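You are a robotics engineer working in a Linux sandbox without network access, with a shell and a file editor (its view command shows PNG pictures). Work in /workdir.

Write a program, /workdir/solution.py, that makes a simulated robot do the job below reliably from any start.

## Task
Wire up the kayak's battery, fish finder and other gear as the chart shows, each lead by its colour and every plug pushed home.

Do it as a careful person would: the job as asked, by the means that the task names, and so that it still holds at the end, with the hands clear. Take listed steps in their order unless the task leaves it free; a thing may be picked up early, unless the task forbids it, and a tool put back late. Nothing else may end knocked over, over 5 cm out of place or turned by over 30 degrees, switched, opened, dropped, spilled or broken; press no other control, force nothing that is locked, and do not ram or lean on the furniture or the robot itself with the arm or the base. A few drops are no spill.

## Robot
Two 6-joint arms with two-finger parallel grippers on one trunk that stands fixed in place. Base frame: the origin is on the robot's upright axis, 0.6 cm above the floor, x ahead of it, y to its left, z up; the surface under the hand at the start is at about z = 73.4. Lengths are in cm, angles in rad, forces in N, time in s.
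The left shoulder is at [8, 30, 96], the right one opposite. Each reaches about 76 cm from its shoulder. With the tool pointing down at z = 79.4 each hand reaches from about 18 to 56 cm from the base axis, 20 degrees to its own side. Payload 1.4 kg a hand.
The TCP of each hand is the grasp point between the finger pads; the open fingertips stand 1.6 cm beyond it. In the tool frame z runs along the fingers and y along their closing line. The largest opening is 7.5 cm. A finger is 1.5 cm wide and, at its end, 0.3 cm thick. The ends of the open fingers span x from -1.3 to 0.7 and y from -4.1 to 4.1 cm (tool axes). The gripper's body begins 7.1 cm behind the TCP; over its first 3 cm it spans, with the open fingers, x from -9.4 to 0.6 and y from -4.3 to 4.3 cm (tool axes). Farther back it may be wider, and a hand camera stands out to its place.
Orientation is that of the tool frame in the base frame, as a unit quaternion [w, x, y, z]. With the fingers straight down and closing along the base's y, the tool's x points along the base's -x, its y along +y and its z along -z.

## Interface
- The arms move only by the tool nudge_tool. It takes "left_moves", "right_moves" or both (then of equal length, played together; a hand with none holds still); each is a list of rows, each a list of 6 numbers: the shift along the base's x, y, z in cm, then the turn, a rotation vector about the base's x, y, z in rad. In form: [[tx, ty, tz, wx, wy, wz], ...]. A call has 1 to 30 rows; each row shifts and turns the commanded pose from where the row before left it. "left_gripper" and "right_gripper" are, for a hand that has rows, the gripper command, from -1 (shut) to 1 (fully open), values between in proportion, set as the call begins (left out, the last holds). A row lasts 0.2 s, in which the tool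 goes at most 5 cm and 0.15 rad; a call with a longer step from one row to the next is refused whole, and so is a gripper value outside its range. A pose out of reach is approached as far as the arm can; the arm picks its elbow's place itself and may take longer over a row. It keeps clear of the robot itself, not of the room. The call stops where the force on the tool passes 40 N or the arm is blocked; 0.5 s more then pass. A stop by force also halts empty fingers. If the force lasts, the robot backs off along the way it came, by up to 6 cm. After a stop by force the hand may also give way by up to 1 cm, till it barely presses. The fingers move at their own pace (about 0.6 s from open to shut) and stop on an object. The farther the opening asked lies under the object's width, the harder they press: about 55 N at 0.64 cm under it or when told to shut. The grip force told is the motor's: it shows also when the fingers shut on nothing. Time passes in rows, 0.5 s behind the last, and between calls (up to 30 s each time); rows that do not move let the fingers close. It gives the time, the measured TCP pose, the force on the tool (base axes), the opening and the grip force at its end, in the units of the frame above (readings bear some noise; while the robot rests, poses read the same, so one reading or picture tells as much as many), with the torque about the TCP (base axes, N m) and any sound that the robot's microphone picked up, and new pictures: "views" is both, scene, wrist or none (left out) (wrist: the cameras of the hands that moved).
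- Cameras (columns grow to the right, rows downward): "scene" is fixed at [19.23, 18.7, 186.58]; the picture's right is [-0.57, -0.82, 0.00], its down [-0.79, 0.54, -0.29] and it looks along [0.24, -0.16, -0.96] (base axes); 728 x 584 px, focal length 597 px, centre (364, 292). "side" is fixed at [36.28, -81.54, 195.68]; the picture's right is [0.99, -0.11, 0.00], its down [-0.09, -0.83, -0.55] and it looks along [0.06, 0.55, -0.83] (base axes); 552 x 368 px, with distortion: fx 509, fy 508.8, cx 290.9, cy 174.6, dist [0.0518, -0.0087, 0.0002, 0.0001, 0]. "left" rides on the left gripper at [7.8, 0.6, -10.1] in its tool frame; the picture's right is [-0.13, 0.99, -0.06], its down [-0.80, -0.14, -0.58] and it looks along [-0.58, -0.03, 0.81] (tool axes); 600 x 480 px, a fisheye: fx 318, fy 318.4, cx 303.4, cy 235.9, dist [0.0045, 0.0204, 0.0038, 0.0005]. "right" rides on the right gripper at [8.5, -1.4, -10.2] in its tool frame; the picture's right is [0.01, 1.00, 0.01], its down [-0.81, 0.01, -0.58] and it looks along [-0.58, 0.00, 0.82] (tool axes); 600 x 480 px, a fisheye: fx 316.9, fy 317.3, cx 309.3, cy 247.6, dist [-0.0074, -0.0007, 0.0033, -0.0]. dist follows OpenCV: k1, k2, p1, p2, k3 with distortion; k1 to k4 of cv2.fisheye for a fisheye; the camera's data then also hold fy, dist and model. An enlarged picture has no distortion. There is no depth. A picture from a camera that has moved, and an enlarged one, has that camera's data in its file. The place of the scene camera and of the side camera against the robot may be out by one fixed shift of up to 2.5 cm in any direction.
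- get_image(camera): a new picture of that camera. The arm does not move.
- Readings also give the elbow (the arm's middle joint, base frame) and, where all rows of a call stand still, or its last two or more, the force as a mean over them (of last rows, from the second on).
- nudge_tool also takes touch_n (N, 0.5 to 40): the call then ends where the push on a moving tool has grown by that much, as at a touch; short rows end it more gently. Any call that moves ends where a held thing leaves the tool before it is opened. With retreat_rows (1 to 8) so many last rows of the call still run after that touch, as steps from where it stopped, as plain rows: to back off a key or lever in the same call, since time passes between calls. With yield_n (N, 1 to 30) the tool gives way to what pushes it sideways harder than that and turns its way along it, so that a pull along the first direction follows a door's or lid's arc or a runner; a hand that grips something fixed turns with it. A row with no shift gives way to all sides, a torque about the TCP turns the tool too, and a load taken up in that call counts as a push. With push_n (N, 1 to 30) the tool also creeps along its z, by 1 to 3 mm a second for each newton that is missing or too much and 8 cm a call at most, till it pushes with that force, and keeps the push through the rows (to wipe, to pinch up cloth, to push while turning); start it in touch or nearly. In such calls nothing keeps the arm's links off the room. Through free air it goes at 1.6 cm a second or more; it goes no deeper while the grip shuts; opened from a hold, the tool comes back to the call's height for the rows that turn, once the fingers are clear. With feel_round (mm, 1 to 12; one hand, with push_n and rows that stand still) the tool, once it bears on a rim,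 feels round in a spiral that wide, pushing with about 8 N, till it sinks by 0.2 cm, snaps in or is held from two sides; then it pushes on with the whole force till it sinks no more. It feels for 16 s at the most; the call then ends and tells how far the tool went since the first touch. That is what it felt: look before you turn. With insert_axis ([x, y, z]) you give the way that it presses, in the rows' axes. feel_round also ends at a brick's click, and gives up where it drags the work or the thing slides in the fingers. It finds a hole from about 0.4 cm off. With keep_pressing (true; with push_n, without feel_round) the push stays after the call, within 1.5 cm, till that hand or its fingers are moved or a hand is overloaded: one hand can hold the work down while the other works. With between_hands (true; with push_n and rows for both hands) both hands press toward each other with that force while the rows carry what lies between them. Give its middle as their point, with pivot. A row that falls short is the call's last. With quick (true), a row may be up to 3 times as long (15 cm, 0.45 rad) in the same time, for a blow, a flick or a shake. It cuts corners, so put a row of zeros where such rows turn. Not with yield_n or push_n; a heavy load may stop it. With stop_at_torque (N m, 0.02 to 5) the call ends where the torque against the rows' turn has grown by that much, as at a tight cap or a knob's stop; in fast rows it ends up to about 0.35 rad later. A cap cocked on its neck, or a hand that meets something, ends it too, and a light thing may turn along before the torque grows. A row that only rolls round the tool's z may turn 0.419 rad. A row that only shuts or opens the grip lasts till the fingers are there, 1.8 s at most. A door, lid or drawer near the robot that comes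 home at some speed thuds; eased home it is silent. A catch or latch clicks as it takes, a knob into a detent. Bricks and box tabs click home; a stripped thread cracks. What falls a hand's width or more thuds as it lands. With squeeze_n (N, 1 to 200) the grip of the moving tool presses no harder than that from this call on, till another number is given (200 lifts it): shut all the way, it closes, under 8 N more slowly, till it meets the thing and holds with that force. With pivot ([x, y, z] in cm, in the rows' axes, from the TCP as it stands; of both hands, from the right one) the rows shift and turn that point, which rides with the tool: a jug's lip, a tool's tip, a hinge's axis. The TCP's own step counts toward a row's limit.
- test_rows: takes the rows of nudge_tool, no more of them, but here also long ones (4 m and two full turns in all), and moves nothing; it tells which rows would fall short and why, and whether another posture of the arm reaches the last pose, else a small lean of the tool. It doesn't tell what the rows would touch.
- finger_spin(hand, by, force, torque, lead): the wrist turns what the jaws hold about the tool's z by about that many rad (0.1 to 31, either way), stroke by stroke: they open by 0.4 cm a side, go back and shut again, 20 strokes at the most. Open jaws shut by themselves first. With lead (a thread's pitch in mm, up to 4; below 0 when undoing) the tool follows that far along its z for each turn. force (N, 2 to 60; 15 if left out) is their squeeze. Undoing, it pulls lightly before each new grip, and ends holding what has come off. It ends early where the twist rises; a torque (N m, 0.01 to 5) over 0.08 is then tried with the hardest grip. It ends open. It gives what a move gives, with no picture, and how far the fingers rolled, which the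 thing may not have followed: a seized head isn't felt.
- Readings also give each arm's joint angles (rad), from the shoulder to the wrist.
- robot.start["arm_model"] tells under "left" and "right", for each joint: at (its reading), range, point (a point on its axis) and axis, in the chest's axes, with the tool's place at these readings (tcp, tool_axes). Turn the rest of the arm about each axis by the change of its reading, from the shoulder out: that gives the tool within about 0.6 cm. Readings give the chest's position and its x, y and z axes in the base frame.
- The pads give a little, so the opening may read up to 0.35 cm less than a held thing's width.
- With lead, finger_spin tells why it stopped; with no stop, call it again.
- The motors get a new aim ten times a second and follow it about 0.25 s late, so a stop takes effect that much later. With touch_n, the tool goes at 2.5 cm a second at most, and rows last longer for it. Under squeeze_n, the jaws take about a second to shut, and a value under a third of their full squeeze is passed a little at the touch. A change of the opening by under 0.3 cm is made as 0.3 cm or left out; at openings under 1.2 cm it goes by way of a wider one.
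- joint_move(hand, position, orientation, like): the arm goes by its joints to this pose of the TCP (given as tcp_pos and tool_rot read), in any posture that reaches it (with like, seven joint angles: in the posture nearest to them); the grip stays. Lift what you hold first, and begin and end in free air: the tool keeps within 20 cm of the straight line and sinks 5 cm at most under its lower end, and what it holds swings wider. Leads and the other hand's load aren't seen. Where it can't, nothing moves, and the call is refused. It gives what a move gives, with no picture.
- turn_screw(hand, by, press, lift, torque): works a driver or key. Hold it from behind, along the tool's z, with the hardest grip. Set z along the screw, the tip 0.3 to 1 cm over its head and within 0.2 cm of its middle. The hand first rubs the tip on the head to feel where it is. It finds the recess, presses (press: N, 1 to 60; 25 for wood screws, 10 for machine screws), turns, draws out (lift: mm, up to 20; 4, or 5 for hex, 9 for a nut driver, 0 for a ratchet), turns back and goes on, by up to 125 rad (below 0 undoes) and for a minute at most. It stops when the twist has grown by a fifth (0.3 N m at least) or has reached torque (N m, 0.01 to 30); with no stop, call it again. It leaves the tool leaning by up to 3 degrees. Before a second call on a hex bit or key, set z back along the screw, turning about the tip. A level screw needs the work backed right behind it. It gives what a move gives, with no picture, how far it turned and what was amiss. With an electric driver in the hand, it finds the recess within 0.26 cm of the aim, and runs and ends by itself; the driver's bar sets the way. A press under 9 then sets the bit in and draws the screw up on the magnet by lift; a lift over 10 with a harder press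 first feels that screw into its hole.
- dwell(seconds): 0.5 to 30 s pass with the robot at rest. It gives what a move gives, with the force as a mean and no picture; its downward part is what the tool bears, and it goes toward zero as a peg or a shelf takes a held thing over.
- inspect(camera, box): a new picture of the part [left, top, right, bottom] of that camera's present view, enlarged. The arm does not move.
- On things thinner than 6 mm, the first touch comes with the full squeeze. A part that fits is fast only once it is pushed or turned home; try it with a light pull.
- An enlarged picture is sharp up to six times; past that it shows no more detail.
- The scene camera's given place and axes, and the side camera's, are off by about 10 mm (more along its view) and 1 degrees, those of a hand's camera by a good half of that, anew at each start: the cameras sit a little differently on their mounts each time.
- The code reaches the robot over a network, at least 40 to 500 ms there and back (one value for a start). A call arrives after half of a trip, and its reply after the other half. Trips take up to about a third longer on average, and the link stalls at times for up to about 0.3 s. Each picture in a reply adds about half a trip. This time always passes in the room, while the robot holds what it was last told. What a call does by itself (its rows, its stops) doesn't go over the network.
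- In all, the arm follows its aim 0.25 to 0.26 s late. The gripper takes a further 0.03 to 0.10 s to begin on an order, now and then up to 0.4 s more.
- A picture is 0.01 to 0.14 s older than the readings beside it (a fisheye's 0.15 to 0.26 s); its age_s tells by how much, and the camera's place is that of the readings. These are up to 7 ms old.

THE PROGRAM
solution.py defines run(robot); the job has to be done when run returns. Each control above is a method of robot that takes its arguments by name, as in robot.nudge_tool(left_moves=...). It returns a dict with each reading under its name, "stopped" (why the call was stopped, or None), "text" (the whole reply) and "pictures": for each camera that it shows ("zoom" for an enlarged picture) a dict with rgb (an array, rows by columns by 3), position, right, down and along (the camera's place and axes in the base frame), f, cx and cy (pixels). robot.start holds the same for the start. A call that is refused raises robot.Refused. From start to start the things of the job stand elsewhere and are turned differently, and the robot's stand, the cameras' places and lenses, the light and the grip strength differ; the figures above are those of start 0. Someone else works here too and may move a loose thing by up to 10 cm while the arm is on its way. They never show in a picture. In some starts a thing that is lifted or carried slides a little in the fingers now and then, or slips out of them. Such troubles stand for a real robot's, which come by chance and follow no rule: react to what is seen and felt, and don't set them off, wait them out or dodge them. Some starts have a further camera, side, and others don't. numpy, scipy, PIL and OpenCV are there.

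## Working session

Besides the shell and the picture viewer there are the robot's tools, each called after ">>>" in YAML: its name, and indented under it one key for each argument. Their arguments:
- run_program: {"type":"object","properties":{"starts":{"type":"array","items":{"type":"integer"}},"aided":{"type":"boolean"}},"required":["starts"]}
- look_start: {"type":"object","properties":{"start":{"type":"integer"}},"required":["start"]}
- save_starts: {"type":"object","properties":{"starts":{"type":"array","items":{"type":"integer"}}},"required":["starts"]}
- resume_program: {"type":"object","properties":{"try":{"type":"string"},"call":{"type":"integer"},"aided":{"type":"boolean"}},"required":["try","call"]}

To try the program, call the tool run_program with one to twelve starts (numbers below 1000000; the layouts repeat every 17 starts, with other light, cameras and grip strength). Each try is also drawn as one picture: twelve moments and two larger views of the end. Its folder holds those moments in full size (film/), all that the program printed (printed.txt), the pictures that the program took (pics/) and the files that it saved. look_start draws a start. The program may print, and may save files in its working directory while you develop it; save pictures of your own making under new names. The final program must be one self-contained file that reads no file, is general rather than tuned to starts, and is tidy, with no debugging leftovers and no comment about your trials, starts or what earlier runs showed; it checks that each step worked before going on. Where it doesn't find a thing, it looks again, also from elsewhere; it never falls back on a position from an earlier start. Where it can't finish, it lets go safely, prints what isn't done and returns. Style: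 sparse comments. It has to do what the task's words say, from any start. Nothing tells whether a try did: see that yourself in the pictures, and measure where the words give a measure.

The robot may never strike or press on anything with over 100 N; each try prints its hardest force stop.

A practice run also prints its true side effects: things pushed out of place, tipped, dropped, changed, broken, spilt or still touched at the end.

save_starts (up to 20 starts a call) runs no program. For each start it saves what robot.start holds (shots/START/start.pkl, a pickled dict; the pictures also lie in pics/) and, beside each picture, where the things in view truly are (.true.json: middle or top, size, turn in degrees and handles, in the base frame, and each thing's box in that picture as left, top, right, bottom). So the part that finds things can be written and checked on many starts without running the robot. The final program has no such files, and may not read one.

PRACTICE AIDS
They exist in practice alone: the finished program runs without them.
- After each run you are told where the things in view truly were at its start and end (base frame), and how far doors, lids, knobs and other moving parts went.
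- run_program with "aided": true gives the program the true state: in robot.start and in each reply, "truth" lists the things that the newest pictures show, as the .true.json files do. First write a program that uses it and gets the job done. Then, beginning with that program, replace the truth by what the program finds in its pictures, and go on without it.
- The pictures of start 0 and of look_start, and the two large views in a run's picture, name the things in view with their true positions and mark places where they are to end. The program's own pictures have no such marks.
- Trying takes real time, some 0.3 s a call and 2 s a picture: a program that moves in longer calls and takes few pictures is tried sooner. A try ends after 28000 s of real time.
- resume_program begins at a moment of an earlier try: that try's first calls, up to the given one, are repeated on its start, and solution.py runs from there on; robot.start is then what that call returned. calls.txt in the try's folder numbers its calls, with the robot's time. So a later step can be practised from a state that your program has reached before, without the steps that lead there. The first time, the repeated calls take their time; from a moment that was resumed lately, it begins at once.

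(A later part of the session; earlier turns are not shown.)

```bash
cd /workdir && cat src/p1*.py src/p2*.py
```

```text
"""Wires the kayak's gear as its chart shows. Lengths are in cm, in the base frame."""
import itertools
from contextlib import suppress

import cv2
import numpy as np
from scipy import ndimage, sparse
from scipy.optimize import least_squares, linear_sum_assignment
from scipy.sparse.csgraph import connected_components
from scipy.spatial.transform import Rotation

UP = np.array([0.0, 0.0, 1.0])
JOINTS = [0, 1, 3, 4, 5, 6]
JOINT_PLAY = np.radians([0.26, 0.42, 0.48, 0.36, 0.29, 0.24])
JOINT_BACKLASH = np.radians([0.14, 0, 0, 0, 0.04, 0])
JOINT_STIFFNESS = np.array([80.0, 80, 80, 10, 10, 10])
JOINT_FLEX = np.radians([0.045, 0.045, 0.04, 0.22, 0.22, 0.22])
MOST_LAG = 0.46  # rad; an arm counts as blocked when a joint lags little more than this
LEAST_ELBOW = 0.5  # rad; a straighter elbow may fold the wrong way
CALIBRATION_SPREAD = np.r_[np.radians([1.3, 0.4, 0.3, 2.5, 1.3, 2.5]), [0.4] * 3, [0.009] * 3]


class Trouble(Exception):
    """A step did not work."""


# ---------------------------------------------------------------- geometry

def norm(v):
    return np.linalg.norm(v, axis=-1)


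def unit(v):
    v = np.asarray(v, float)
    return v / (np.linalg.norm(v, axis=-1, keepdims=True) + 1e-12)


def turn(vector):
    return cv2.Rodrigues(np.asarray(vector, float))[0]


def turn_vector(matrix):
    return Rotation.from_matrix(matrix).as_rotvec()


def skew(v):
    return np.cross(np.eye(3), v[..., None, :])


def frame(position, axes):
    pose = np.eye(4)
    pose[:3, :3], pose[:3, 3] = axes, position
    return pose


def place(pose, points):
    return np.asarray(points, float) @ pose[:3, :3].T + pose[:3, 3]


def shifted(pose, shift):
    return frame(pose[:3, 3] + shift, pose[:3, :3])


def step_between(a, b):
    return np.r_[b[:3, 3] - a[:3, 3], turn_vector(b[:3, :3] @ a[:3, :3].T)]


def stepped(pose, step):
    return frame(pose[:3, 3] + step[:3], turn(step[3:]) @ pose[:3, :3])


def heading(yaw, rise=0.0):
    yaw, rise = np.radians([yaw, rise])
    return np.array([np.cos(yaw) * np.cos(rise), np.sin(yaw) * np.cos(rise), np.sin(rise)])


def yaw_of(v):
    return np.degrees(np.arctan2(v[1], v[0]))


def rise_of(v):
    return np.degrees(np.arcsin(np.clip(unit(v)[2], -1, 1)))


def angle_between(a, b):
    return np.degrees(np.arccos(np.clip(unit(a) @ unit(b), -1, 1)))


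def tool_pose(position, yaw, lean):
    """Fingers down, leant forward by lean and headed along yaw (degrees)."""
    axes = turn(UP * np.radians(yaw)) @ turn([0, -np.radians(lean), 0]) @ np.diag([-1.0, 1, -1])
    return frame(position, axes)


def meeting_point(origins, directions, weights=1.0):
    across = np.eye(3) - directions[:, :, None] * directions[:, None]
    across = across * np.reshape(weights, (-1, 1, 1))
    return np.linalg.lstsq(across.sum(0), np.einsum('nij,nj->i', across, origins), rcond=None)[0]


def finger_points(opening):
    """Points on the outside of either finger, from its tip up, in the tool frame."""
    outline = [(0.5, 1.6, 0.3), (-0.5, 1.6, 0.3), (0.6, 0.3, 0.6), (-1.5, 0.3, 0.6), (0.6, -1.5, 1.2), (-3, -1.5, 0.9),
               (0.6, -3.5, 1.9), (-5, -3.4, 1.2), (-7.3, -4.7, 1.5), (-8.3, -5, 1.8), (-9.2, -5.3, 2), (0.6, -6, 2.7),
               (-4, -6, 2.7)]
    return np.array([[(x, way * (opening / 2 + y), z) for x, z, thick in outline for y in (0, thick)]
                     for way in (1, -1)])


def camera_pose(picture):
    axes = np.c_[picture['right'], picture['down'], picture['along']]
    return frame(picture['position'], Rotation.from_matrix(axes).as_matrix())


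class View:
    """A picture with its lens and its best known pose."""

    def __init__(self, picture, arm=None):
        self.rgb = np.ascontiguousarray(picture['rgb'], np.uint8)
        self.size = np.array(self.rgb.shape[1::-1])
        self.focal = np.array([picture['f'], picture.get('fy', picture['f'])])
        self.centre = np.array([picture['cx'], picture['cy']]) - 0.5
        self.fisheye = picture.get('model') == 'fisheye'
        self.dist = np.asarray(picture.get('dist', [0, 0]), float)[:4 if self.fisheye else 2]
        self.pose = camera_pose(picture)
        self.blurred = {}
        self.fingers = np.zeros(self.rgb.shape[:2], np.uint8)
        self.arm = arm
        if arm:
            self.joints = arm.nearest_joints(self.pose @ np.linalg.inv(arm.mount), arm.joints) - arm.slack
            self.pose = arm.camera_at(self.joints)
            for finger in place(arm.pose_at(self.joints), finger_points(arm.opening)):
                cv2.fillConvexPoly(self.fingers, cv2.convexHull(self.project(finger).clip(-9999, 9999).astype(np.int32)), 1)

    @property
    def origin(self):
        return self.pose[:3, 3]

    @property
    def grey(self):
        return cv2.cvtColor(self.rgb, cv2.COLOR_RGB2GRAY)

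    def logs(self, blur):
        """The picture's logarithm, blurred by about so many pixels."""
        level = round(3 * np.log(max(blur, 0.5)))
        if level not in self.blurred:
            self.blurred[level] = np.log(cv2.GaussianBlur(self.rgb.astype(np.float32), (0, 0), np.exp(level / 3)) + 10)
        return self.blurred[level]

    def _stretch(self, r):
        return 1 + sum(k * r ** (2 * i + 2) for i, k in enumerate(self.dist))

    def project(self, points):
        local = (np.asarray(points, float) - self.origin) @ self.pose[:3, :3]
        off = norm(local[..., :2]) + 1e-12
        r = np.arctan2(off, local[..., 2]) if self.fisheye else off / np.maximum(local[..., 2], 1e-3)
        r = r * self._stretch(np.minimum(r, 1.3))
        return local[..., :2] * (r / off)[..., None] * self.focal + self.centre

    def rays(self, pixels):
        flat = (np.asarray(pixels, float) - self.centre) / self.focal
        r = seen = norm(flat) + 1e-12
        for _ in range(10):
            r = seen / self._stretch(r)
        if self.fisheye:
            r = np.tan(np.minimum(r, 1.5))
        local = np.concatenate([flat * (r / seen)[..., None], np.ones(r.shape + (1,))], -1)
        return unit(local) @ self.pose[:3, :3].T

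    def on_level(self, pixels, z):
        rays = self.rays(pixels)
        return self.origin + rays * ((z - self.origin[2]) / np.minimum(rays[..., 2:], -1e-3))

    def shows(self, points, margin=0):
        pixels = self.project(points)
        column, row = np.moveaxis(pixels.clip(0, self.size - 1).astype(int), -1, 0)
        return np.all((pixels >= margin) & (pixels < self.size - 1 - margin), -1) & (self.fingers[row, column] == 0)

    def pixels_per_cm(self, point):
        across = unit(np.cross(point - self.origin, self.pose[:3, 2] + 1e-6))
        return norm(self.project(point + 0.1 * across) - self.project(point)) * 10

    def sample(self, points, image=None):
        pixels = self.project(points).astype(np.float32)
        return cv2.remap(self.rgb if image is None else image, pixels, None, cv2.INTER_LINEAR,
                         borderMode=cv2.BORDER_REPLICATE)


# ---------------------------------------------------------------- arms

class Arm:
    """One arm's kinematics. Joint angles are those the motors read; poses are true unless named read."""

    def __init__(self, start, name):
        model = start['arm_model'][name]
        chest = frame(start['chest position'], np.array(start['chest axes']).T)
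        self.name = name
        self.side = 1 if name == 'left' else -1
        self.home = np.array(model['at'])[JOINTS]
        self.limits = np.array(model['range'])[JOINTS].T
        self.limits[0, 2] = LEAST_ELBOW
        self.points = place(chest, model['point'])[JOINTS]
        self.axes = unit(np.array(model['axis'])[JOINTS] @ chest[:3, :3].T)
        self.tool = chest @ frame(model['tcp'], Rotation.from_matrix(np.array(model['tool_axes']).T).as_matrix())
        self.mount = np.linalg.inv(self.tool) @ camera_pose(start['pictures'][name])
        self.errors = np.zeros(12)  # joint offsets, then the camera's shift and turn on its mount
        self.droop = np.zeros(6)  # the middle of the band in which friction holds each joint behind its aim
        self.joints = self.home
        self.read(start, [self.home])
        self.aim, self.aim_known = self.joints, True

    def read(self, reply, course):
        """Takes in a reply's readings. The course of aims that led there tells how the gears' slack lies."""
        w, x, y, z = reply[self.name + '_tool_rot']
        pose = frame(reply[self.name + '_tcp_pos'], Rotation.from_quat([x, y, z, w]).as_matrix())
        motors = self.nearest_joints(pose, np.array(reply[self.name + '_joint angles'])[JOINTS])
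        moved = motors - self.joints
        for aim in course:
            moved = np.where(np.abs(course[-1] - aim) > 2.2 * JOINT_PLAY, course[-1] - aim, moved)
        self.slack = moved.clip(-JOINT_BACKLASH, JOINT_BACKLASH)
        self.joints = motors - self.slack
        self.force = np.array(reply[self.name + '_force'])
        self.opening = reply[self.name + '_grip_width']

    def chain(self, joints):
        """The tool's pose and each joint's point and axis."""
        axes, shift, points, spins = np.eye(3), np.zeros(3), [], []
        for point, axis, angle in zip(self.points, self.axes, joints - self.home):
            points.append(axes @ point + shift)
            spins.append(axes @ axis)
            axes = axes @ turn(axis * angle)
            shift = points[-1] - axes @ point
        return frame(shift, axes) @ self.tool, np.array(points), np.array(spins)

    def jacobian(self, joints, at=None):
        pose, points, spins = self.chain(joints)
        return np.r_[np.cross(spins, (pose[:3, 3] if at is None else at) - points).T, spins.T]

    def nearest_joints(self, read_pose, joints):
        weight = np.array([0.05] * 3 + [1.0] * 3)
        for _ in range(25):
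            pose, points, spins = self.chain(joints)
            miss = step_between(pose, read_pose) * weight
            if np.abs(miss).max() < 2e-5:
                break
            slope = np.c_[np.cross(spins, pose[:3, 3] - points), spins] * weight
            change = np.linalg.solve(slope @ slope.T + 1e-4 * np.eye(6), slope @ miss)
            joints = joints + change / max(1, np.abs(change).max() / 0.5)
        return joints

    def bend(self, joints):
        """How far the links lie from the motors' readings: offsets, and sag under their weight."""
        pose, points, spins = self.chain(joints)
        centres = np.array([points[0], (points[1] + points[2]) / 2, (points[2] + points[3]) / 2,
                            points[4], points[5], points[5] + 4 * pose[:3, 2]])
        weights = np.triu(np.tile([0, 14.4, 9.6, 4.6, 3.9, 5.9], (6, 1)))
        levers = (weights @ centres - weights.sum(1)[:, None] * points) / 100
        torque = np.sum(spins * np.cross(levers, -UP), 1)
        sag = np.array([0, 0.045, 0.04, 0.25, 0, 0]) * torque
        sag[4] = 0.2 * np.tanh(torque[4] / 0.1)
        return self.errors[:6] + np.radians(sag)

    def pose_at(self, joints):
        return self.chain(joints + self.bend(joints))[0]

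    @property
    def pose(self):
        return self.pose_at(self.joints)

    @property
    def camera(self):
        """The camera's pose in the tool frame."""
        return stepped(self.mount, self.errors[6:])

    def camera_at(self, joints):
        return self.pose_at(joints) @ self.camera

    def loading(self, joints, point, direction):
        """The joints' torques per newton that a point of the tool pushes with, and the most that they can push."""
        torques = direction @ self.jacobian(joints, place(self.chain(joints)[0], point))[:3] / 100
        room = np.minimum(MOST_LAG, np.where(torques > 0, self.limits[1] - joints, joints - self.limits[0]) - 0.06)
        return torques, np.min(np.maximum(room, 0.03) * JOINT_STIFFNESS / (np.abs(torques) + 1e-6))

    def joints_for(self, pose, near=None, margin=0.03):
        """The readings at which the tool truly is at this pose, or None if it is out of reach."""
        if near is None:
            bearing = yaw_of(place(pose, [-4.4, 0, -16]) - self.points[0])
            twist = (yaw_of(pose[:3, 1]) - 90 - bearing + 180) % 360 - 180
            near = np.array([np.radians(bearing) * self.axes[0, 2], 0.3, 2.1, 0.3, np.pi / 2,
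                             np.radians(twist) * self.axes[5, 2]])
        links = self.nearest_joints(pose, near)
        if np.abs(self.chain(links)[0] - pose).max() > 0.01:
            return None
        joints = links - self.bend(links)
        return joints if np.all((joints > self.limits[0] + margin) & (joints < self.limits[1] - margin)) else None


# ---------------------------------------------------------------- self-calibration

def feature_tracks(views):
    """Features of the room seen in three views or more: (view, track, ray in the camera) per sighting."""
    sift = cv2.SIFT_create(1500, contrastThreshold=0.02)
    rays, marks = [], []
    for view in views:
        stack = np.array([v.grey for v in views if v.arm is view.arm])
        room = cv2.erode((np.percentile(stack, 85, axis=0) > 90).astype(np.uint8), np.ones((9, 9)))
        points, found = sift.detectAndCompute(view.grey, room)
        if found is None:
            points, found = [], np.zeros((0, 128), np.float32)
        pixels = np.reshape([p.pt for p in points], (-1, 2)) - 0.25
        rays.append(view.rays(pixels) @ view.pose[:3, :3])
        marks.append(np.sqrt(found / found.sum(1, keepdims=True)))
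    first = np.cumsum([0] + [len(r) for r in rays])
    links = [np.zeros((0, 2), int)]
    for a, b in itertools.combinations(range(len(views)), 2):
        if min(len(rays[a]), len(rays[b])) < 20:
            continue
        likeness = marks[a] @ marks[b].T
        i, j = np.arange(len(likeness)), likeness.argmax(1)
        keep, best = likeness.argmax(0)[j] == i, likeness[i, j]
        likeness[i, j] = 0
        keep &= 1 - best < 0.55 * (1 - likeness.max(1))
        keep &= norm(rays[a] - rays[b][j]) > (0.02 if views[a].arm is views[b].arm else 0)
        i, j = i[keep], j[keep]
        if len(i) >= 14:
            flat = [r[:, :2] / r[:, 2:] for r in (rays[a][i], rays[b][j])]
            agree = cv2.findEssentialMat(*flat, np.eye(3), cv2.RANSAC, 0.999, 0.004)[1]
            if agree is not None and agree.sum() >= 14:
                links.append(np.c_[i + first[a], j + first[b]][agree.ravel() > 0])
    links = np.concatenate(links)
    graph = sparse.coo_matrix((np.ones(len(links)), links.T), shape=(first[-1],) * 2)
    track = connected_components(graph, directed=False)[1]
    seen_in = np.repeat(np.arange(len(views)), np.diff(first))
    spread = np.bincount(np.unique(np.c_[track, seen_in], axis=0)[:, 0])
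    keep = ((spread >= 3) & (np.bincount(track) <= spread * 1.2))[track]
    return seen_in[keep], np.unique(track[keep], return_inverse=True)[1], np.concatenate(rays)[keep]


def calibrate(arms, views):
    """Bundle adjustment of both arms' joint offsets and camera mounts. Gives the agreeing sightings per arm."""
    seen_in, track, rays = feature_tracks(views)
    if len(track) < 100:
        return [0, 0]
    count, marks = len(views), track.max() + 1
    own = [slice(0, 12) if v.arm is arms[0] else slice(12, 24) for v in views]
    state = np.r_[arms[0].errors, arms[1].errors, np.zeros(6 * count)]
    prior = np.r_[CALIBRATION_SPREAD, CALIBRATION_SPREAD, np.tile([0.06] * 3 + [0.002] * 3, count)] ** -2

    def sightings():
        arms[0].errors, arms[1].errors = state[:12].copy(), state[12:24].copy()
        for view, wobble in zip(views, state[24:].reshape(-1, 6)):
            view.pose = stepped(view.arm.camera_at(view.joints), wobble)
        poses = np.array([v.pose for v in views])[seen_in]
        return poses[:, :3, 3], np.einsum('nij,nj->ni', poses[:, :3, :3], rays)

    def rough_points(origins, directions):
        lead = np.unique(track, return_index=True)[1]
        trials = origins[lead] + directions[lead] * np.geomspace(10, 500, 60)[:, None, None]
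        cost = [np.bincount(track, norm(unit(t[track] - origins) - directions)) for t in trials]
        return trials[np.argmin(cost, 0), np.arange(marks)]

    def blocks(values, index):
        return sparse.bsr_matrix((values, index, np.arange(len(index) + 1)),
                                 shape=(3 * len(index), values.shape[2] * (count if index is seen_in else marks)))

    for k in range(40):
        origins, directions = sightings()
        if k in (0, 8):
            points = rough_points(origins, directions)
        reach = norm(points[track] - origins)
        towards = unit(points[track] - origins)
        miss = towards - directions
        weight = 500 / np.hypot(1, norm(miss) / max(0.0015, 0.05 * 0.8 ** k))[:, None, None]
        slope = (np.eye(3) - towards[:, :, None] * towards[:, None]) / reach[:, None, None] * weight
        by_point = blocks(slope, track)
        by_view = blocks(np.concatenate([-slope, skew(directions) * weight], 2), seen_in)
        spread = np.c_[np.zeros((6 * count, 24)), np.eye(6 * count)]
        for i, view in enumerate(views):
            links = view.joints + view.arm.bend(view.joints)
            on_mount = np.kron(np.eye(2), view.arm.chain(links)[0][:3, :3])
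            spread[6 * i:6 * i + 6, own[i]] = np.c_[view.arm.jacobian(links, view.origin), on_mount]
        far = np.bincount(track, reach) / np.bincount(track)
        inverse = (by_point.T @ by_point + sparse.diags(np.repeat(10 / far ** 2, 3))).tobsr((3, 3))
        inverse.data = np.linalg.inv(inverse.data)
        mixed, residual = by_view.T @ by_point, (miss * weight[:, 0]).ravel()
        reduced = (by_view.T @ by_view - mixed @ inverse @ mixed.T).toarray()
        pull = by_view.T @ residual - mixed @ (inverse @ (by_point.T @ residual))
        change = -np.linalg.solve(spread.T @ reduced @ spread + np.diag(prior), spread.T @ pull + prior * state)
        moves = -(inverse @ (by_point.T @ residual + mixed.T @ (spread @ change))).reshape(-1, 3)
        points = points + moves / np.maximum(1, norm(moves) / (0.3 * far))[:, None]
        state += change
    sightings()
    agreeing = np.bincount(seen_in[norm(miss) < 0.004], minlength=count)
    return [sum(n for n, v in zip(agreeing, views) if v.arm is arm) for arm in arms]


# ---------------------------------------------------------------- moving and looking

def straight_path(arm, joints, goal, pace=3.0):
    """Joint angles along the straight line to a pose, or None if the arm cannot follow it."""
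    start = arm.pose_at(joints)
    step = step_between(start, goal)
    count = max(1, int(np.ceil(max(norm(step[:3]) / pace, norm(step[3:]) / 0.12))))
    path = []
    for k in range(1, count + 1):
        following = arm.joints_for(stepped(start, step * k / count), joints, margin=0.01)
        if following is None or np.abs(following - joints).max() > 0.45:
            return None
        joints = following
        path.append(joints)
    return path


def joint_path(arm, joints, goal):
    step = step_between(arm.chain(joints)[0], arm.chain(goal)[0])
    count = max(1, int(np.ceil(max(np.abs(goal - joints).max() / 0.1, norm(step[:3]) / 2.5))))
    return list(np.linspace(joints, goal, count + 1)[1:])


def rows_between(arm, joints, goal):
    """Joint angles up to a goal, each within one row's step of the last."""
    step = step_between(arm.chain(joints)[0], arm.chain(goal)[0])
    if norm(step[:3]) < 4.8 and norm(step[3:]) < 0.145:
        return [goal]
    middle = (joints + goal) / 2
    return rows_between(arm, joints, middle) + rows_between(arm, middle, goal)


class Rig:
    """The robot's controls, in calibrated terms."""

    def __init__(self, robot):
        self.robot = robot
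        self.arms = [Arm(robot.start, 'left'), Arm(robot.start, 'right')]
        self.sounds = ''

    def other(self, arm):
        return self.arms[arm is self.arms[0]]

    def follow(self, paths, opening=None, **options):
        """Plays {arm: joint path}. Gives the last reply; its 'stopped' tells if a path was cut short."""
        courses = {arm: [arm.aim] for arm in paths}
        for arm, course in courses.items():
            for joints in paths[arm]:
                course += rows_between(arm, course[-1], joints.clip(*arm.limits))
            if opening is not None:
                options[arm.name + '_gripper'] = float(np.clip(opening / 3.75 - 1, -1, 1))
        length = max(len(course) for course in courses.values())
        for course in courses.values():
            course += course[-1:] * (length - len(course))
        for first in range(0, length - 1, 30):
            parts = {arm: course[first:first + 31] for arm, course in courses.items()}
            for arm, part in parts.items():
                poses = [arm.chain(joints)[0] for joints in part]
                options[arm.name + '_moves'] = [step_between(a, b).tolist() for a, b in zip(poses, poses[1:])]
            try:
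                reply = dict(self.robot.nudge_tool(**options))
            except self.robot.Refused as refusal:
                raise Trouble(f'a move was refused: {refusal}')
            self.sounds += reply['text'].partition('heard:')[2].partition('\n')[0]
            if 'short' in reply['text'] and not reply['stopped']:
                reply['stopped'] = 'it fell short'
            for arm, part in parts.items():
                arm.read(reply, part)
                arm.aim = arm.joints + arm.droop if reply['stopped'] else part[-1]
                arm.aim_known &= not reply['stopped']
            if reply['stopped']:
                break
        return reply

    def glide(self, paths, **options):
        """Follows {arm: joint path}, easing out, with each joint's aim ahead by what its friction takes."""
        courses, endings = {}, {}
        for arm, path in paths.items():
            before = path[-2] if len(path) > 1 else arm.joints
            path = [arm.joints] + path[:-1] + [before + (path[-1] - before) * part for part in (0.5, 0.8, 0.95, 1)]
            ways = np.tanh(np.diff(path, axis=0) / 0.001)
            ways[-4:] = np.tanh((path[-1] - before) / 0.001)
            courses[arm], endings[arm] = path[1:] + arm.droop + JOINT_PLAY * ways, (before, ways[-1])
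        reply = self.follow(courses, **options)
        if reply['stopped']:
            raise Trouble('an arm was stopped: ' + reply['stopped'])
        for arm, (before, way) in endings.items():
            if not arm.aim_known:
                arm.aim, arm.aim_known = arm.joints + arm.droop + JOINT_PLAY * way, True
            lag, moved = arm.aim - arm.joints, arm.joints - before
            arm.droop = np.where(moved * way > 0.001, lag - JOINT_PLAY * np.sign(moved),
                                 arm.droop.clip(lag - JOINT_PLAY, lag + JOINT_PLAY)).clip(-0.03, 0.03)
        return reply

    def line(self, arm, goal, pace=3.0, **options):
        path = straight_path(arm, arm.joints, goal, pace)
        if path is None:
            raise Trouble('a pose is out of reach')
        return self.glide({arm: path}, **options)

    def heard(self, sound):
        """Whether a sound was heard since this was last asked."""
        sounds, self.sounds = self.sounds, ''
        return sound in sounds

    def grip(self, arm, opening):
        return self.follow({arm: [arm.aim] * 3}, opening)

    def look(self, arm):
        return View(self.robot.get_image(camera=arm.name)['pictures'][arm.name], arm)

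    def lens(self, arm):
        """A hand's camera as it stands now, without a new picture."""
        view = View(self.robot.start['pictures'][arm.name])
        view.pose = arm.camera_at(arm.joints)
        return view

    def zoom(self, arm, point, radius):
        """An enlarged picture round a point."""
        lens = self.lens(arm)
        half = np.clip(radius * lens.pixels_per_cm(point), 45, lens.size[1] / 2)
        middle = np.clip(lens.project(point), half, lens.size - half)
        box = [int(round(v)) for v in np.r_[middle - half, middle + half]]
        return View(self.robot.inspect(camera=arm.name, box=box)['pictures']['zoom'], arm)


class Thrust:
    """A straight push with a point of the tool, from a pose at which that point about touches."""

    def __init__(self, rig, arm, pose, point, direction):
        self.rig, self.arm, self.pose, self.point, self.direction = rig, arm, pose, point, direction
        self.joints, deeper = (arm.joints_for(shifted(pose, direction * depth), arm.joints, -0.1) for depth in (0, 1))
        if self.joints is None or deeper is None:
            raise Trouble('a push is out of reach')
        self.advance = deeper - self.joints
        self.torques, self.strength = arm.loading(self.joints, point, direction)
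        self.force = self.depth = 0

    def miss(self):
        """Where the point is, from where it is at the pose."""
        pose = self.arm.pose_at(self.arm.joints - JOINT_FLEX * self.torques * self.force)
        return place(pose, self.point) - place(self.pose, self.point)

    def move(self, depth, pace):
        self.force, self.depth = 0, depth
        self.rig.line(self.arm, shifted(self.pose, self.direction * depth), pace)

    def press(self, forces):
        """The joints are springs: each aim lies as far beyond its place as its share of the push needs."""
        rest = self.joints + self.advance * self.depth + self.arm.droop + JOINT_PLAY * np.tanh(self.advance / 0.003)
        aims = rest + np.outer(forces, self.torques * (1 / JOINT_STIFFNESS + JOINT_FLEX))
        self.force = 0 if self.rig.follow({self.arm: list(aims)})['stopped'] else forces[-1]
        self.depth = self.miss() @ self.direction

    def touch(self):
        """Brings the point to bear lightly. A gap that a push closes makes it rise, so it then starts from nearer."""
        contact = 0
        self.move(-1.3, 0.7)
        for _ in range(3):
            self.move(contact - 0.6, 0.45)
            self.move(contact, 0.3)
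            if norm(self.miss()) > 1.1:
                return False
            self.press([1.5, 3, 3, 3])
            contact = self.depth
            if abs(self.miss()[2]) < 0.14:
                break
        return True

    def drive(self, most):
        """Pushes harder and harder until something snaps, then eases off. Gives how far the point went in."""
        first = self.depth
        for force in np.unique(np.minimum([9, 13, 16, 19, 22, 25, 28, 31], min(most, self.strength))):
            self.press([(self.force + force) / 2] + [force] * 3)
            astray = norm(self.miss() - self.direction * self.depth) > 0.8 or self.depth > first + 1.6
            if astray or not self.force or 'snap' in self.rig.sounds:
                break
        gain = 0 if astray else self.depth - first
        self.press([self.force * 0.6, self.force * 0.3, 0])
        return gain

    def withdraw(self):
        """Draws back and tells whether the point came along. If it is held fast, the arm relaxes again."""
        depth = self.depth
        self.move(depth - 1.5, 0.5)
        free = self.miss() @ self.direction < depth - 0.6
        self.move(-2.4 if free else depth, 0.6)
        return free
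```

```bash
cd /workdir && cat src/p3*.py src/p4*.py
```

```text
# ---------------------------------------------------------------- ports

RING_RADIUS = 0.88


def ring_sightings(view):
    """Rough places of bright rings with a dark inside, ranged by their size."""
    grey = cv2.resize(view.grey, None, fx=2, fy=2, interpolation=cv2.INTER_CUBIC)
    ridges = cv2.morphologyEx(cv2.GaussianBlur(grey, (0, 0), 1), cv2.MORPH_TOPHAT, np.ones((13, 13)))
    found = []
    for level in (70, 45, 28, 16):
        outlines, tree = cv2.findContours((ridges > level).astype(np.uint8), cv2.RETR_CCOMP, cv2.CHAIN_APPROX_NONE)
        for outline, link in zip(outlines, tree[0] if outlines else []):
            if link[3] < 0 or not 24 < len(outline) < 260:
                continue
            middle, sides, _ = cv2.fitEllipse(outline)
            if min(sides) < 0.35 * max(sides) or abs(cv2.contourArea(outline) / np.prod(sides) - 0.78) > 0.04:
                continue
            ray = view.rays((np.array(middle) - 0.5) / 2)
            point = view.origin + ray * view.pixels_per_cm(view.origin + ray * 30) * 30 * 1.5 / (max(sides) / 2)
            if all(norm(unit(p - view.origin) - ray) > 0.01 for p in found):
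                found.append(point)
    return found


def find_rings(views):
    """Places where ring sightings from several views meet."""
    seen = [(k, p) for k, view in enumerate(views) for p in ring_sightings(view)]
    seen = [(k, p) for k, p in seen if 28 < p[0] < 85 and 66 < p[2] < 88]
    if len(seen) < 3:
        return []
    source, guesses = (np.array(column) for column in zip(*seen))
    origins = np.array([views[k].origin for k in source])
    rays, ranges = unit(guesses - origins), norm(guesses - origins)

    def agreeing(point):
        reach = np.sum((point - origins) * rays, 1)
        return (norm(point - origins - rays * reach[:, None]) < 0.25) & (np.abs(reach / ranges - 1) < 0.22)

    votes = []
    for a, b in itertools.combinations(range(len(seen)), 2):
        if norm(guesses[a] - guesses[b]) < 9 and rays[a] @ rays[b] < 0.985:
            vote = agreeing(meeting_point(origins[[a, b]], rays[[a, b]]))
            if vote[a] and vote[b]:
                votes.append(vote)
    votes, rings = np.reshape(votes, (-1, len(seen))), []
    while len(votes) and votes.sum(1).max() >= 3:
        best = votes[votes.sum(1).argmax()]
        rings.append(meeting_point(origins[best], rays[best]))
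        votes = votes & ~best
    return rings


def ring_marks(view, grid, inward, radius):
    """How much of an upright ring a view shows round each point of a grid, 0 to 1."""
    white = view.logs(0.6).min(2)
    marks = 0
    for angle in np.arange(20) * np.pi / 10:
        spoke = np.cross(inward, UP) * np.cos(angle) + UP * np.sin(angle)
        inner, crest, outer = (view.sample(grid + spoke * radius * part, white) for part in (0.6, 1, 1.45))
        marks += np.tanh((crest - np.maximum(inner, outer)) / 0.4).clip(0) / 20
    return marks * view.shows(grid, 3)


def face_grid(centre, inward, across, heights):
    """Points on an upright face, as a picture seen from its front."""
    right = np.cross(inward, UP)
    return centre + across[None, :, None] * right + heights[:, None, None] * UP


def sight_ring(view, centre, inward, radius, leeway=0.8):
    """Where on its face a view shows a ring: (point, visible share), or None."""
    cell = 0.04
    span = np.arange(-round((leeway + 1.4) / cell), round((leeway + 1.4) / cell) + 1) * cell
    white = cv2.GaussianBlur(view.rgb.min(2).astype(np.float32), (0, 0), max(0.3, 0.02 * view.pixels_per_cm(centre)))
    patch = np.log(view.sample(face_grid(centre, inward, span, span), white) + 12)
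    angles = np.linspace(0, 2 * np.pi, 72, endpoint=False)
    spokes = np.c_[np.cos(angles), np.sin(angles)]

    def at(points):
        return cv2.remap(patch, ((points - span[0]) / cell).astype(np.float32), None, cv2.INTER_LINEAR)

    def ridge(middle, r):
        inner, crest, outer = (at(middle + spokes * (r + d)) for d in (-0.24, 0, 0.24))
        return crest - np.maximum(inner, outer)

    steps = np.arange(-leeway, leeway + 0.01, 0.06)
    trials = np.stack(np.meshgrid(steps, steps), -1).reshape(-1, 1, 2)
    middle = trials[ridge(trials, radius).clip(0, 0.7).sum(1).argmax(), 0]
    radii = radius + np.linspace(-0.22, 0.22, 23)
    strength = ridge(middle, radii[7:-7, None, None]).max(0)
    clear = strength > max(0.2, 0.55 * np.percentile(strength, 90))
    if clear.mean() < 0.2:
        return None
    profile = np.exp(at(middle + spokes * radii[:, None, None]))[:, clear]
    profile = np.maximum(profile - (0.4 * profile.max(0) + 0.6 * profile[[0, -1]].max(0)), 1e-6)
    crest = middle + spokes[clear] * (radii @ profile / profile.sum(0))[:, None]
    fit = least_squares(lambda v: np.r_[norm(crest - v[:2]) - v[2], (v[2] - radius) * (1 if clear.mean() > 0.8 else 9)],
                        np.r_[middle, radius], loss='soft_l1', f_scale=0.02)
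    share = np.sum(np.abs(fit.fun[:-1]) < 0.06) / len(spokes)
    if share < 0.2:
        return None
    return face_grid(centre, inward, fit.x[:1], fit.x[1:2])[0, 0], share

# ---------------------------------------------------------------- plugs

PLUG_FACE, PLUG_TIP, PLUG_TAIL = 1.35, 2.23, -2.28  # from the middle of its coloured body
PIN = PLUG_TIP - PLUG_FACE
COLOURS = ['red', 'white', 'blue', 'green', 'yellow']
TRACE_STEP = 0.75


class Plug:
    """A plug: the middle of its body, and its axis towards the pin."""
    radius = 0.75

    def __init__(self, colour, centre, axis, scale, score=0.0):
        self.colour, self.centre, self.axis, self.scale, self.score = colour, centre, unit(axis), scale, score

    def at(self, along):
        return self.centre + np.multiply.outer(along, self.axis) * self.scale

    def moved(self, pose):
        return type(self)(self.colour, place(pose, self.centre), pose[:3, :3] @ self.axis, self.scale, self.score)


class Stretch(Plug):
    """A short stretch of a lead's cable, which can be taken like a plug."""
    radius = 0.24


def tint(logs, colour):
    r, g, b = np.moveaxis(logs, -1, 0)
    if colour == 'red':
        return r - np.maximum(g, b) - 0.3 * np.maximum(g - b, 0)
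    if colour == 'yellow':
        return np.minimum(r, g) - b - np.maximum(g - r, 0)
    if colour == 'green':
        return 1.5 * (g - np.maximum(r, b))
    if colour == 'blue':
        return 1.5 * (b - np.maximum(r, g))
    return 1.5 * logs.min(-1) - 0.7 * logs.max(-1) - 3.6


def plug_edges(facing):
    """Edge samples of a plug whose axis has this cosine to the line of sight.

    Columns: along the axis, sideways, bulge; the outward normal, sideways and ahead; 1 on the boot, 0 on the body.
    """
    def arc(along, radius, bulge, outward, boot, count):
        t = (np.arange(count) + 0.5) * np.pi / count
        normal = unit(np.c_[abs(facing) * np.cos(t) * bulge, np.sin(t)]) * outward
        return np.c_[np.full(count, along), radius * np.cos(t), radius * np.sin(t) * bulge, normal, np.full(count, boot)]

    def flanks(ends, radii, boot, count):
        return [[along, radius * way, 0, way, 0, boot] for way in (1, -1)
                for along, radius in np.linspace([ends[0], radii[0]], [ends[1], radii[1]], count)]

    end_on = abs(facing) > 0.88
    behind = 1 if facing > 0 else -1
    edges = [flanks((-0.85, 1.15), (0.75, 0.75), 0, 3 if end_on else 7),
             arc(*((1.25, 0.75) if abs(facing) > 0.7 else (1.35, 0.65)), 1, 1, 0, 12 if end_on else 8),
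             arc(*((-0.95, 0.75) if end_on else (-1.35, 0.56)), -1, -1, 0, 8 if end_on else 4),
             flanks((-2.15, -1.6), (0.32, 0.4), 1, 2 if end_on else 3),
             arc(-1.35, 0.43, behind, 1, 1, 10 if end_on else 5),
             arc(-2.28, 0.24, behind, -1, 1, 6 if end_on else 3)]
    return np.concatenate(edges)


def plug_scores(view, plug, centres, axes, reach):
    """How well each trial pose's edges show in a view, 0 to 1, comparing the picture reach cm to either side."""
    edges = plug_edges(np.mean(axes @ unit(plug.centre - view.origin)))
    sight = unit(centres - view.origin)[:, None]
    axes = axes[:, None]
    side = unit(np.cross(axes, sight))
    ahead = np.cross(sight, side)
    bulge = np.cross(axes, side) * np.sign(np.sum(axes * sight, -1, keepdims=True))
    points = centres[:, None] + (edges[:, :1] * axes + edges[:, 1:2] * side + edges[:, 2:3] * bulge) * plug.scale
    outward = (edges[:, 3:4] * side + edges[:, 4:5] * ahead) * reach
    logs = view.logs(reach * view.pixels_per_cm(plug.centre) * 0.7)
    inner, outer = view.sample(points - outward, logs), view.sample(points + outward, logs)
    boot = edges[:, 5] > 0
    rise = np.where(boot, outer.max(-1) - inner.max(-1), tint(inner, plug.colour) - tint(outer, plug.colour))
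    marks = 0.75 * np.tanh(rise / np.where(boot, 0.5, 0.3)) + 0.25 * np.tanh(norm(inner - outer) / 0.4)
    body, tail = marks[:, ~boot].mean(1), marks[:, boot].mean(1)
    return 0.45 * body + 0.25 * tail + 0.3 * np.minimum(body, tail)


def fit_plug(views, plug, up, spread, reaches):
    """The best pose near a guess. Spread: cm along, beside and above it, then its swing and tilt in rad."""
    side = unit(np.cross(up, plug.axis))
    basis = np.array([plug.axis, side, np.cross(plug.axis, side)])
    noise = np.random.default_rng(0)
    best, shape = np.zeros(5), np.eye(5)
    for reach in np.repeat(reaches, 3):
        trials = best + noise.standard_normal((400, 5)) @ np.linalg.cholesky(shape).T
        trials[0] = best
        changes = trials * spread
        centres, axes = plug.centre + changes[:, :3] @ basis, unit(plug.axis + changes[:, 3:] @ basis[1:])
        scores = np.array([plug_scores(view, plug, centres, axes, reach) for view in views])
        order = np.argsort(0.004 * np.sum(trials ** 2, 1) - scores.sum(0))
        best, shape = trials[order[0]], 1.5 * np.cov(trials[order[:30]].T) + 1e-4 * np.eye(5)
    return Plug(plug.colour, centres[order[0]], axes[order[0]], plug.scale, scores[:, order[0]].min())


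def fit_held(views, held):
    """A plug between the fingers, in the tool frame, from its collar and its nose as they show from behind."""
    side = np.array([0, 1.0, 0])
    top = np.cross(held.axis, side)
    rises, asides = np.linspace(-0.8, 0.8, 81), np.linspace(-0.24, 0.24, 25)
    shifts = rises[:, None, None] * top + (asides[:, None] - held.centre[1]) * side
    rear = front = 0
    for view in views:
        tool = view.arm.pose_at(view.joints)
        logs = view.logs(0.015 * view.pixels_per_cm(place(tool, held.centre)))

        def rim(along, radius, angles):
            spokes = (np.outer(np.sin(angles), side) + np.outer(np.cos(angles), top)) * held.scale
            return [view.sample(place(tool, held.at(along) + shifts.reshape(-1, 1, 3) + spokes * (radius + d)),
                                logs).reshape(*shifts.shape[:2], -1, 3) for d in (-0.04, 0.04)]

        boot, collar = rim(-1.35, 0.43, np.linspace(-1.7, 1.7, 28))
        edge, shoulder = rim(-1.35, 0.56, np.linspace(-1.7, 1.7, 28))
        nose, beyond = rim(1.25, 0.75, np.linspace(-0.55, 0.55, 16) - 0.15 * view.arm.camera[1, 3])
        rear += np.mean(np.tanh((collar.max(-1) - boot.max(-1)) / 0.4) + 0.6 * np.tanh(norm(edge - shoulder) / 0.4)
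                        - np.tanh(norm(edge - collar) / 0.3), -1) / len(views)
        front += np.mean(0.6 * np.tanh(norm(nose - beyond) / 0.5)
                         + 0.5 * np.tanh((tint(nose, held.colour) - tint(beyond, held.colour)) / 0.25), -1) / len(views)
    unlikely = (0.7 * rises[:, None] ** 2 + 1.3 * (rises[:, None] - rises) ** 2)[..., None] + 3 * asides ** 2
    i, j, k = np.unravel_index(np.argmax(rear[:, None] + front - unlikely), unlikely.shape)
    tail, nose = held.at(-PLUG_FACE) + shifts[i, k], held.at(PLUG_FACE) + shifts[j, k]
    return Plug(held.colour, (tail + nose) / 2, nose - tail, held.scale, rear[i, k])


def body_colour(view, plug):
    """The colour that a view shows on a plug's body, or None if its boot is not dark."""
    side = unit(np.cross(plug.axis, plug.centre - view.origin))
    spots = plug.at(np.linspace(-0.5, 1.1, 7))[:, None] + np.linspace(-0.4, 0.4, 5)[:, None] * side
    body = np.median(view.sample(spots, view.logs(0.6)), (0, 1))
    boot = view.sample(plug.at(np.linspace(-2.2, -1.4, 7))[None], view.logs(0.6)).max(-1).min()
    if body.max() - boot < 0.15:
        return None
    strengths = {colour: tint(body, colour) for colour in ('red', 'green', 'blue')}
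    strengths.update(yellow=tint(body, 'yellow') - 0.15, white=0.25)
    return max(strengths, key=strengths.get)


def level_grid(centre, half, cell):
    """Points on a level, as a picture from above."""
    xs, ys = (np.arange(-h, h, cell) for h in half)
    return centre + np.stack(np.broadcast_arrays(xs[:, None], ys, 0.0), -1)


def spot_plugs(view, colour, grid, free, scale):
    """Plugs of a colour that lie on the free part of a level grid, best first."""
    cell = grid[0, 1, 1] - grid[0, 0, 1]
    strength = tint(view.sample(grid, view.logs(cell * view.pixels_per_cm(grid.mean((0, 1))) / 2)), colour)

    def opened(width):
        return cv2.morphologyEx(strength, cv2.MORPH_OPEN,
                                cv2.getStructuringElement(cv2.MORPH_ELLIPSE, (int(width / cell) | 1,) * 2))

    blobs = cv2.GaussianBlur(opened(0.9) - opened(3.2), (0, 0), 0.45 / cell)
    peaks = (blobs == cv2.dilate(blobs, np.ones((int(1.5 / cell),) * 2))) & (blobs > 0.06) & free & view.shows(grid, 6)
    headings = np.array([heading(yaw) for yaw in range(0, 360, 10)])
    found = []
    for centre in grid[peaks][np.argsort(-blobs[peaks])[:16]]:
        axes = np.tile(headings, (3, 1))
        centres = centre + axes * np.repeat([-0.3, 0, 0.3], len(headings))[:, None]
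        scores = plug_scores(view, Plug(colour, centre, UP, scale), centres, axes, 0.25)
        if scores.max() > 0.27:
            guess = Plug(colour, centres[scores.argmax()], axes[scores.argmax()], scale)
            plug = fit_plug([view], guess, UP, [0.3, 0.3, 0.05, 0.2, 0.05], [0.2])
            if plug.score > 0.48 and body_colour(view, plug) == colour:
                found.append(plug)
    return sorted(found, key=lambda plug: -plug.score)


class Clutter:
    """Where views show leads on a level grid."""

    def __init__(self, views, grid):
        self.grid, self.cell = grid, grid[0, 1, 1] - grid[0, 0, 1]
        self.strength = {colour: np.zeros(grid.shape[:2], np.float32) for colour in COLOURS}
        self.distances = {}
        ranges = np.array([norm(grid - view.origin) + 999 * ~view.shows(grid) for view in views])
        for view, near in zip(views, ranges < np.minimum(ranges.min(0) + 12, 999)):
            logs = view.sample(grid, view.logs(0.06 * view.pixels_per_cm(grid.mean((0, 1)))))
            bench = cv2.medianBlur((logs * 45).astype(np.uint8), int(5 / self.cell) | 1) / 45
            for colour, strength in self.strength.items():
                usual = tint(bench, colour).clip(-9 if colour == 'white' else 0)
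                np.maximum(strength, (tint(logs, colour) - usual) * near, out=strength)
        self.strength['white'] -= (np.max([self.strength[c] for c in COLOURS if c != 'white'], 0) - 0.2).clip(0)

    def at(self, image, points):
        cells = (points - self.grid[0, 0])[..., :2] / self.cell
        return ndimage.map_coordinates(image, np.moveaxis(cells, -1, 0), order=1)

    def mask(self, colours):
        strengths = np.array([self.strength[colour] for colour in COLOURS])
        mask = (strengths.max(0) > 0.24) & np.isin(COLOURS, colours)[strengths.argmax(0)]
        _, labels, stats, _ = cv2.connectedComponentsWithStats(mask.astype(np.uint8))
        return mask & (stats[labels, cv2.CC_STAT_AREA] * self.cell ** 2 > 0.9)

    def room(self, points, colour):
        """Each point's distance from the leads of the other colours."""
        if colour not in self.distances:
            free = ~self.mask([other for other in COLOURS if other != colour])
            self.distances[colour] = cv2.distanceTransform(free.astype(np.uint8), cv2.DIST_L2, 5).clip(0, 999) * self.cell
        return self.at(self.distances[colour], points)

    def cable_marks(self, colour, points, ahead):
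        left, middle, right = (self.at(self.strength[colour], points + np.cross(UP, ahead) * aside)
                               for aside in (0.55, 0, -0.55))
        ridge = middle - 0.7 * np.maximum(left, right) - 0.3 * np.minimum(left, right)
        return np.tanh(ridge / 0.22).clip(0) + 0.2 * middle.clip(0, 1)

    def fit_stretch(self, stretch):
        """The stretch of cable that lies nearest a guess."""
        aside, swing = (values.reshape(-1, 1) for values in np.mgrid[-1.8:1.8:73j, -0.5:0.5:11j])
        side = np.cross(UP, stretch.axis)
        centres, axes = stretch.centre + aside * side, unit(stretch.axis + swing * side)
        scores = np.mean([self.cable_marks(stretch.colour, centres + axes * along + side * off, axes)
                          for along in np.linspace(-1, 1, 7) for off in (-0.15, 0.15)], 0)
        best = np.argmax(scores - 0.04 * aside[:, 0] ** 2)
        return Stretch(stretch.colour, centres[best], axes[best], stretch.scale, scores[best])

    def trace(self, colour, start, direction):
        """The course of a cable from a point on, in steps of TRACE_STEP."""
        points = start + np.outer(np.linspace(-0.4, 0.4, 5), unit(np.cross(UP, direction)))
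        paths, angles = points[:, None], np.full(5, np.radians(yaw_of(direction)))
        scores, peaks, best, course = np.zeros(5), np.zeros(5), 0, paths[2]
        bends = np.array([-0.5, -0.28, -0.12, 0, 0.12, 0.28, 0.5])
        while len(paths) and paths.shape[1] < 110:
            angles = (angles[:, None] + bends).ravel()
            parents = np.repeat(np.arange(len(paths)), len(bends))
            ahead = np.c_[np.cos(angles), np.sin(angles), 0 * angles]
            points = paths[parents, -1] + ahead * TRACE_STEP
            scores = (scores[:, None] - bends ** 2).ravel() + self.cable_marks(colour, points, ahead) - 0.55
            peaks = np.maximum(peaks[parents], scores)
            order = np.argsort(-scores)[:500]
            cells = np.round(np.c_[points[:, :2], angles][order] / 0.2)
            order = order[np.sort(np.unique(cells, axis=0, return_index=True)[1])][:120]
            order = order[scores[order] > np.maximum(peaks[order], best - 2) - 3.8]
            paths = np.concatenate([paths[parents[order]], points[order, None]], 1)
            angles, scores, peaks = angles[order], scores[order], peaks[order]
            if len(scores) and scores[0] > best:
                best, course = scores[0], paths[0]
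        return course

    def longest(self, colour, where):
        """The longest course of a cable that shows on a part of the grid."""
        points = self.grid[self.mask([colour]) & where]
        course = max((self.trace(colour, point, heading(yaw)) for point in points[::len(points) // 8 + 1]
                      for yaw in range(0, 180, 45)), key=len, default=points)
        return self.trace(colour, course[-1], course[-4] - course[-1]) if len(course) > 4 else course
```

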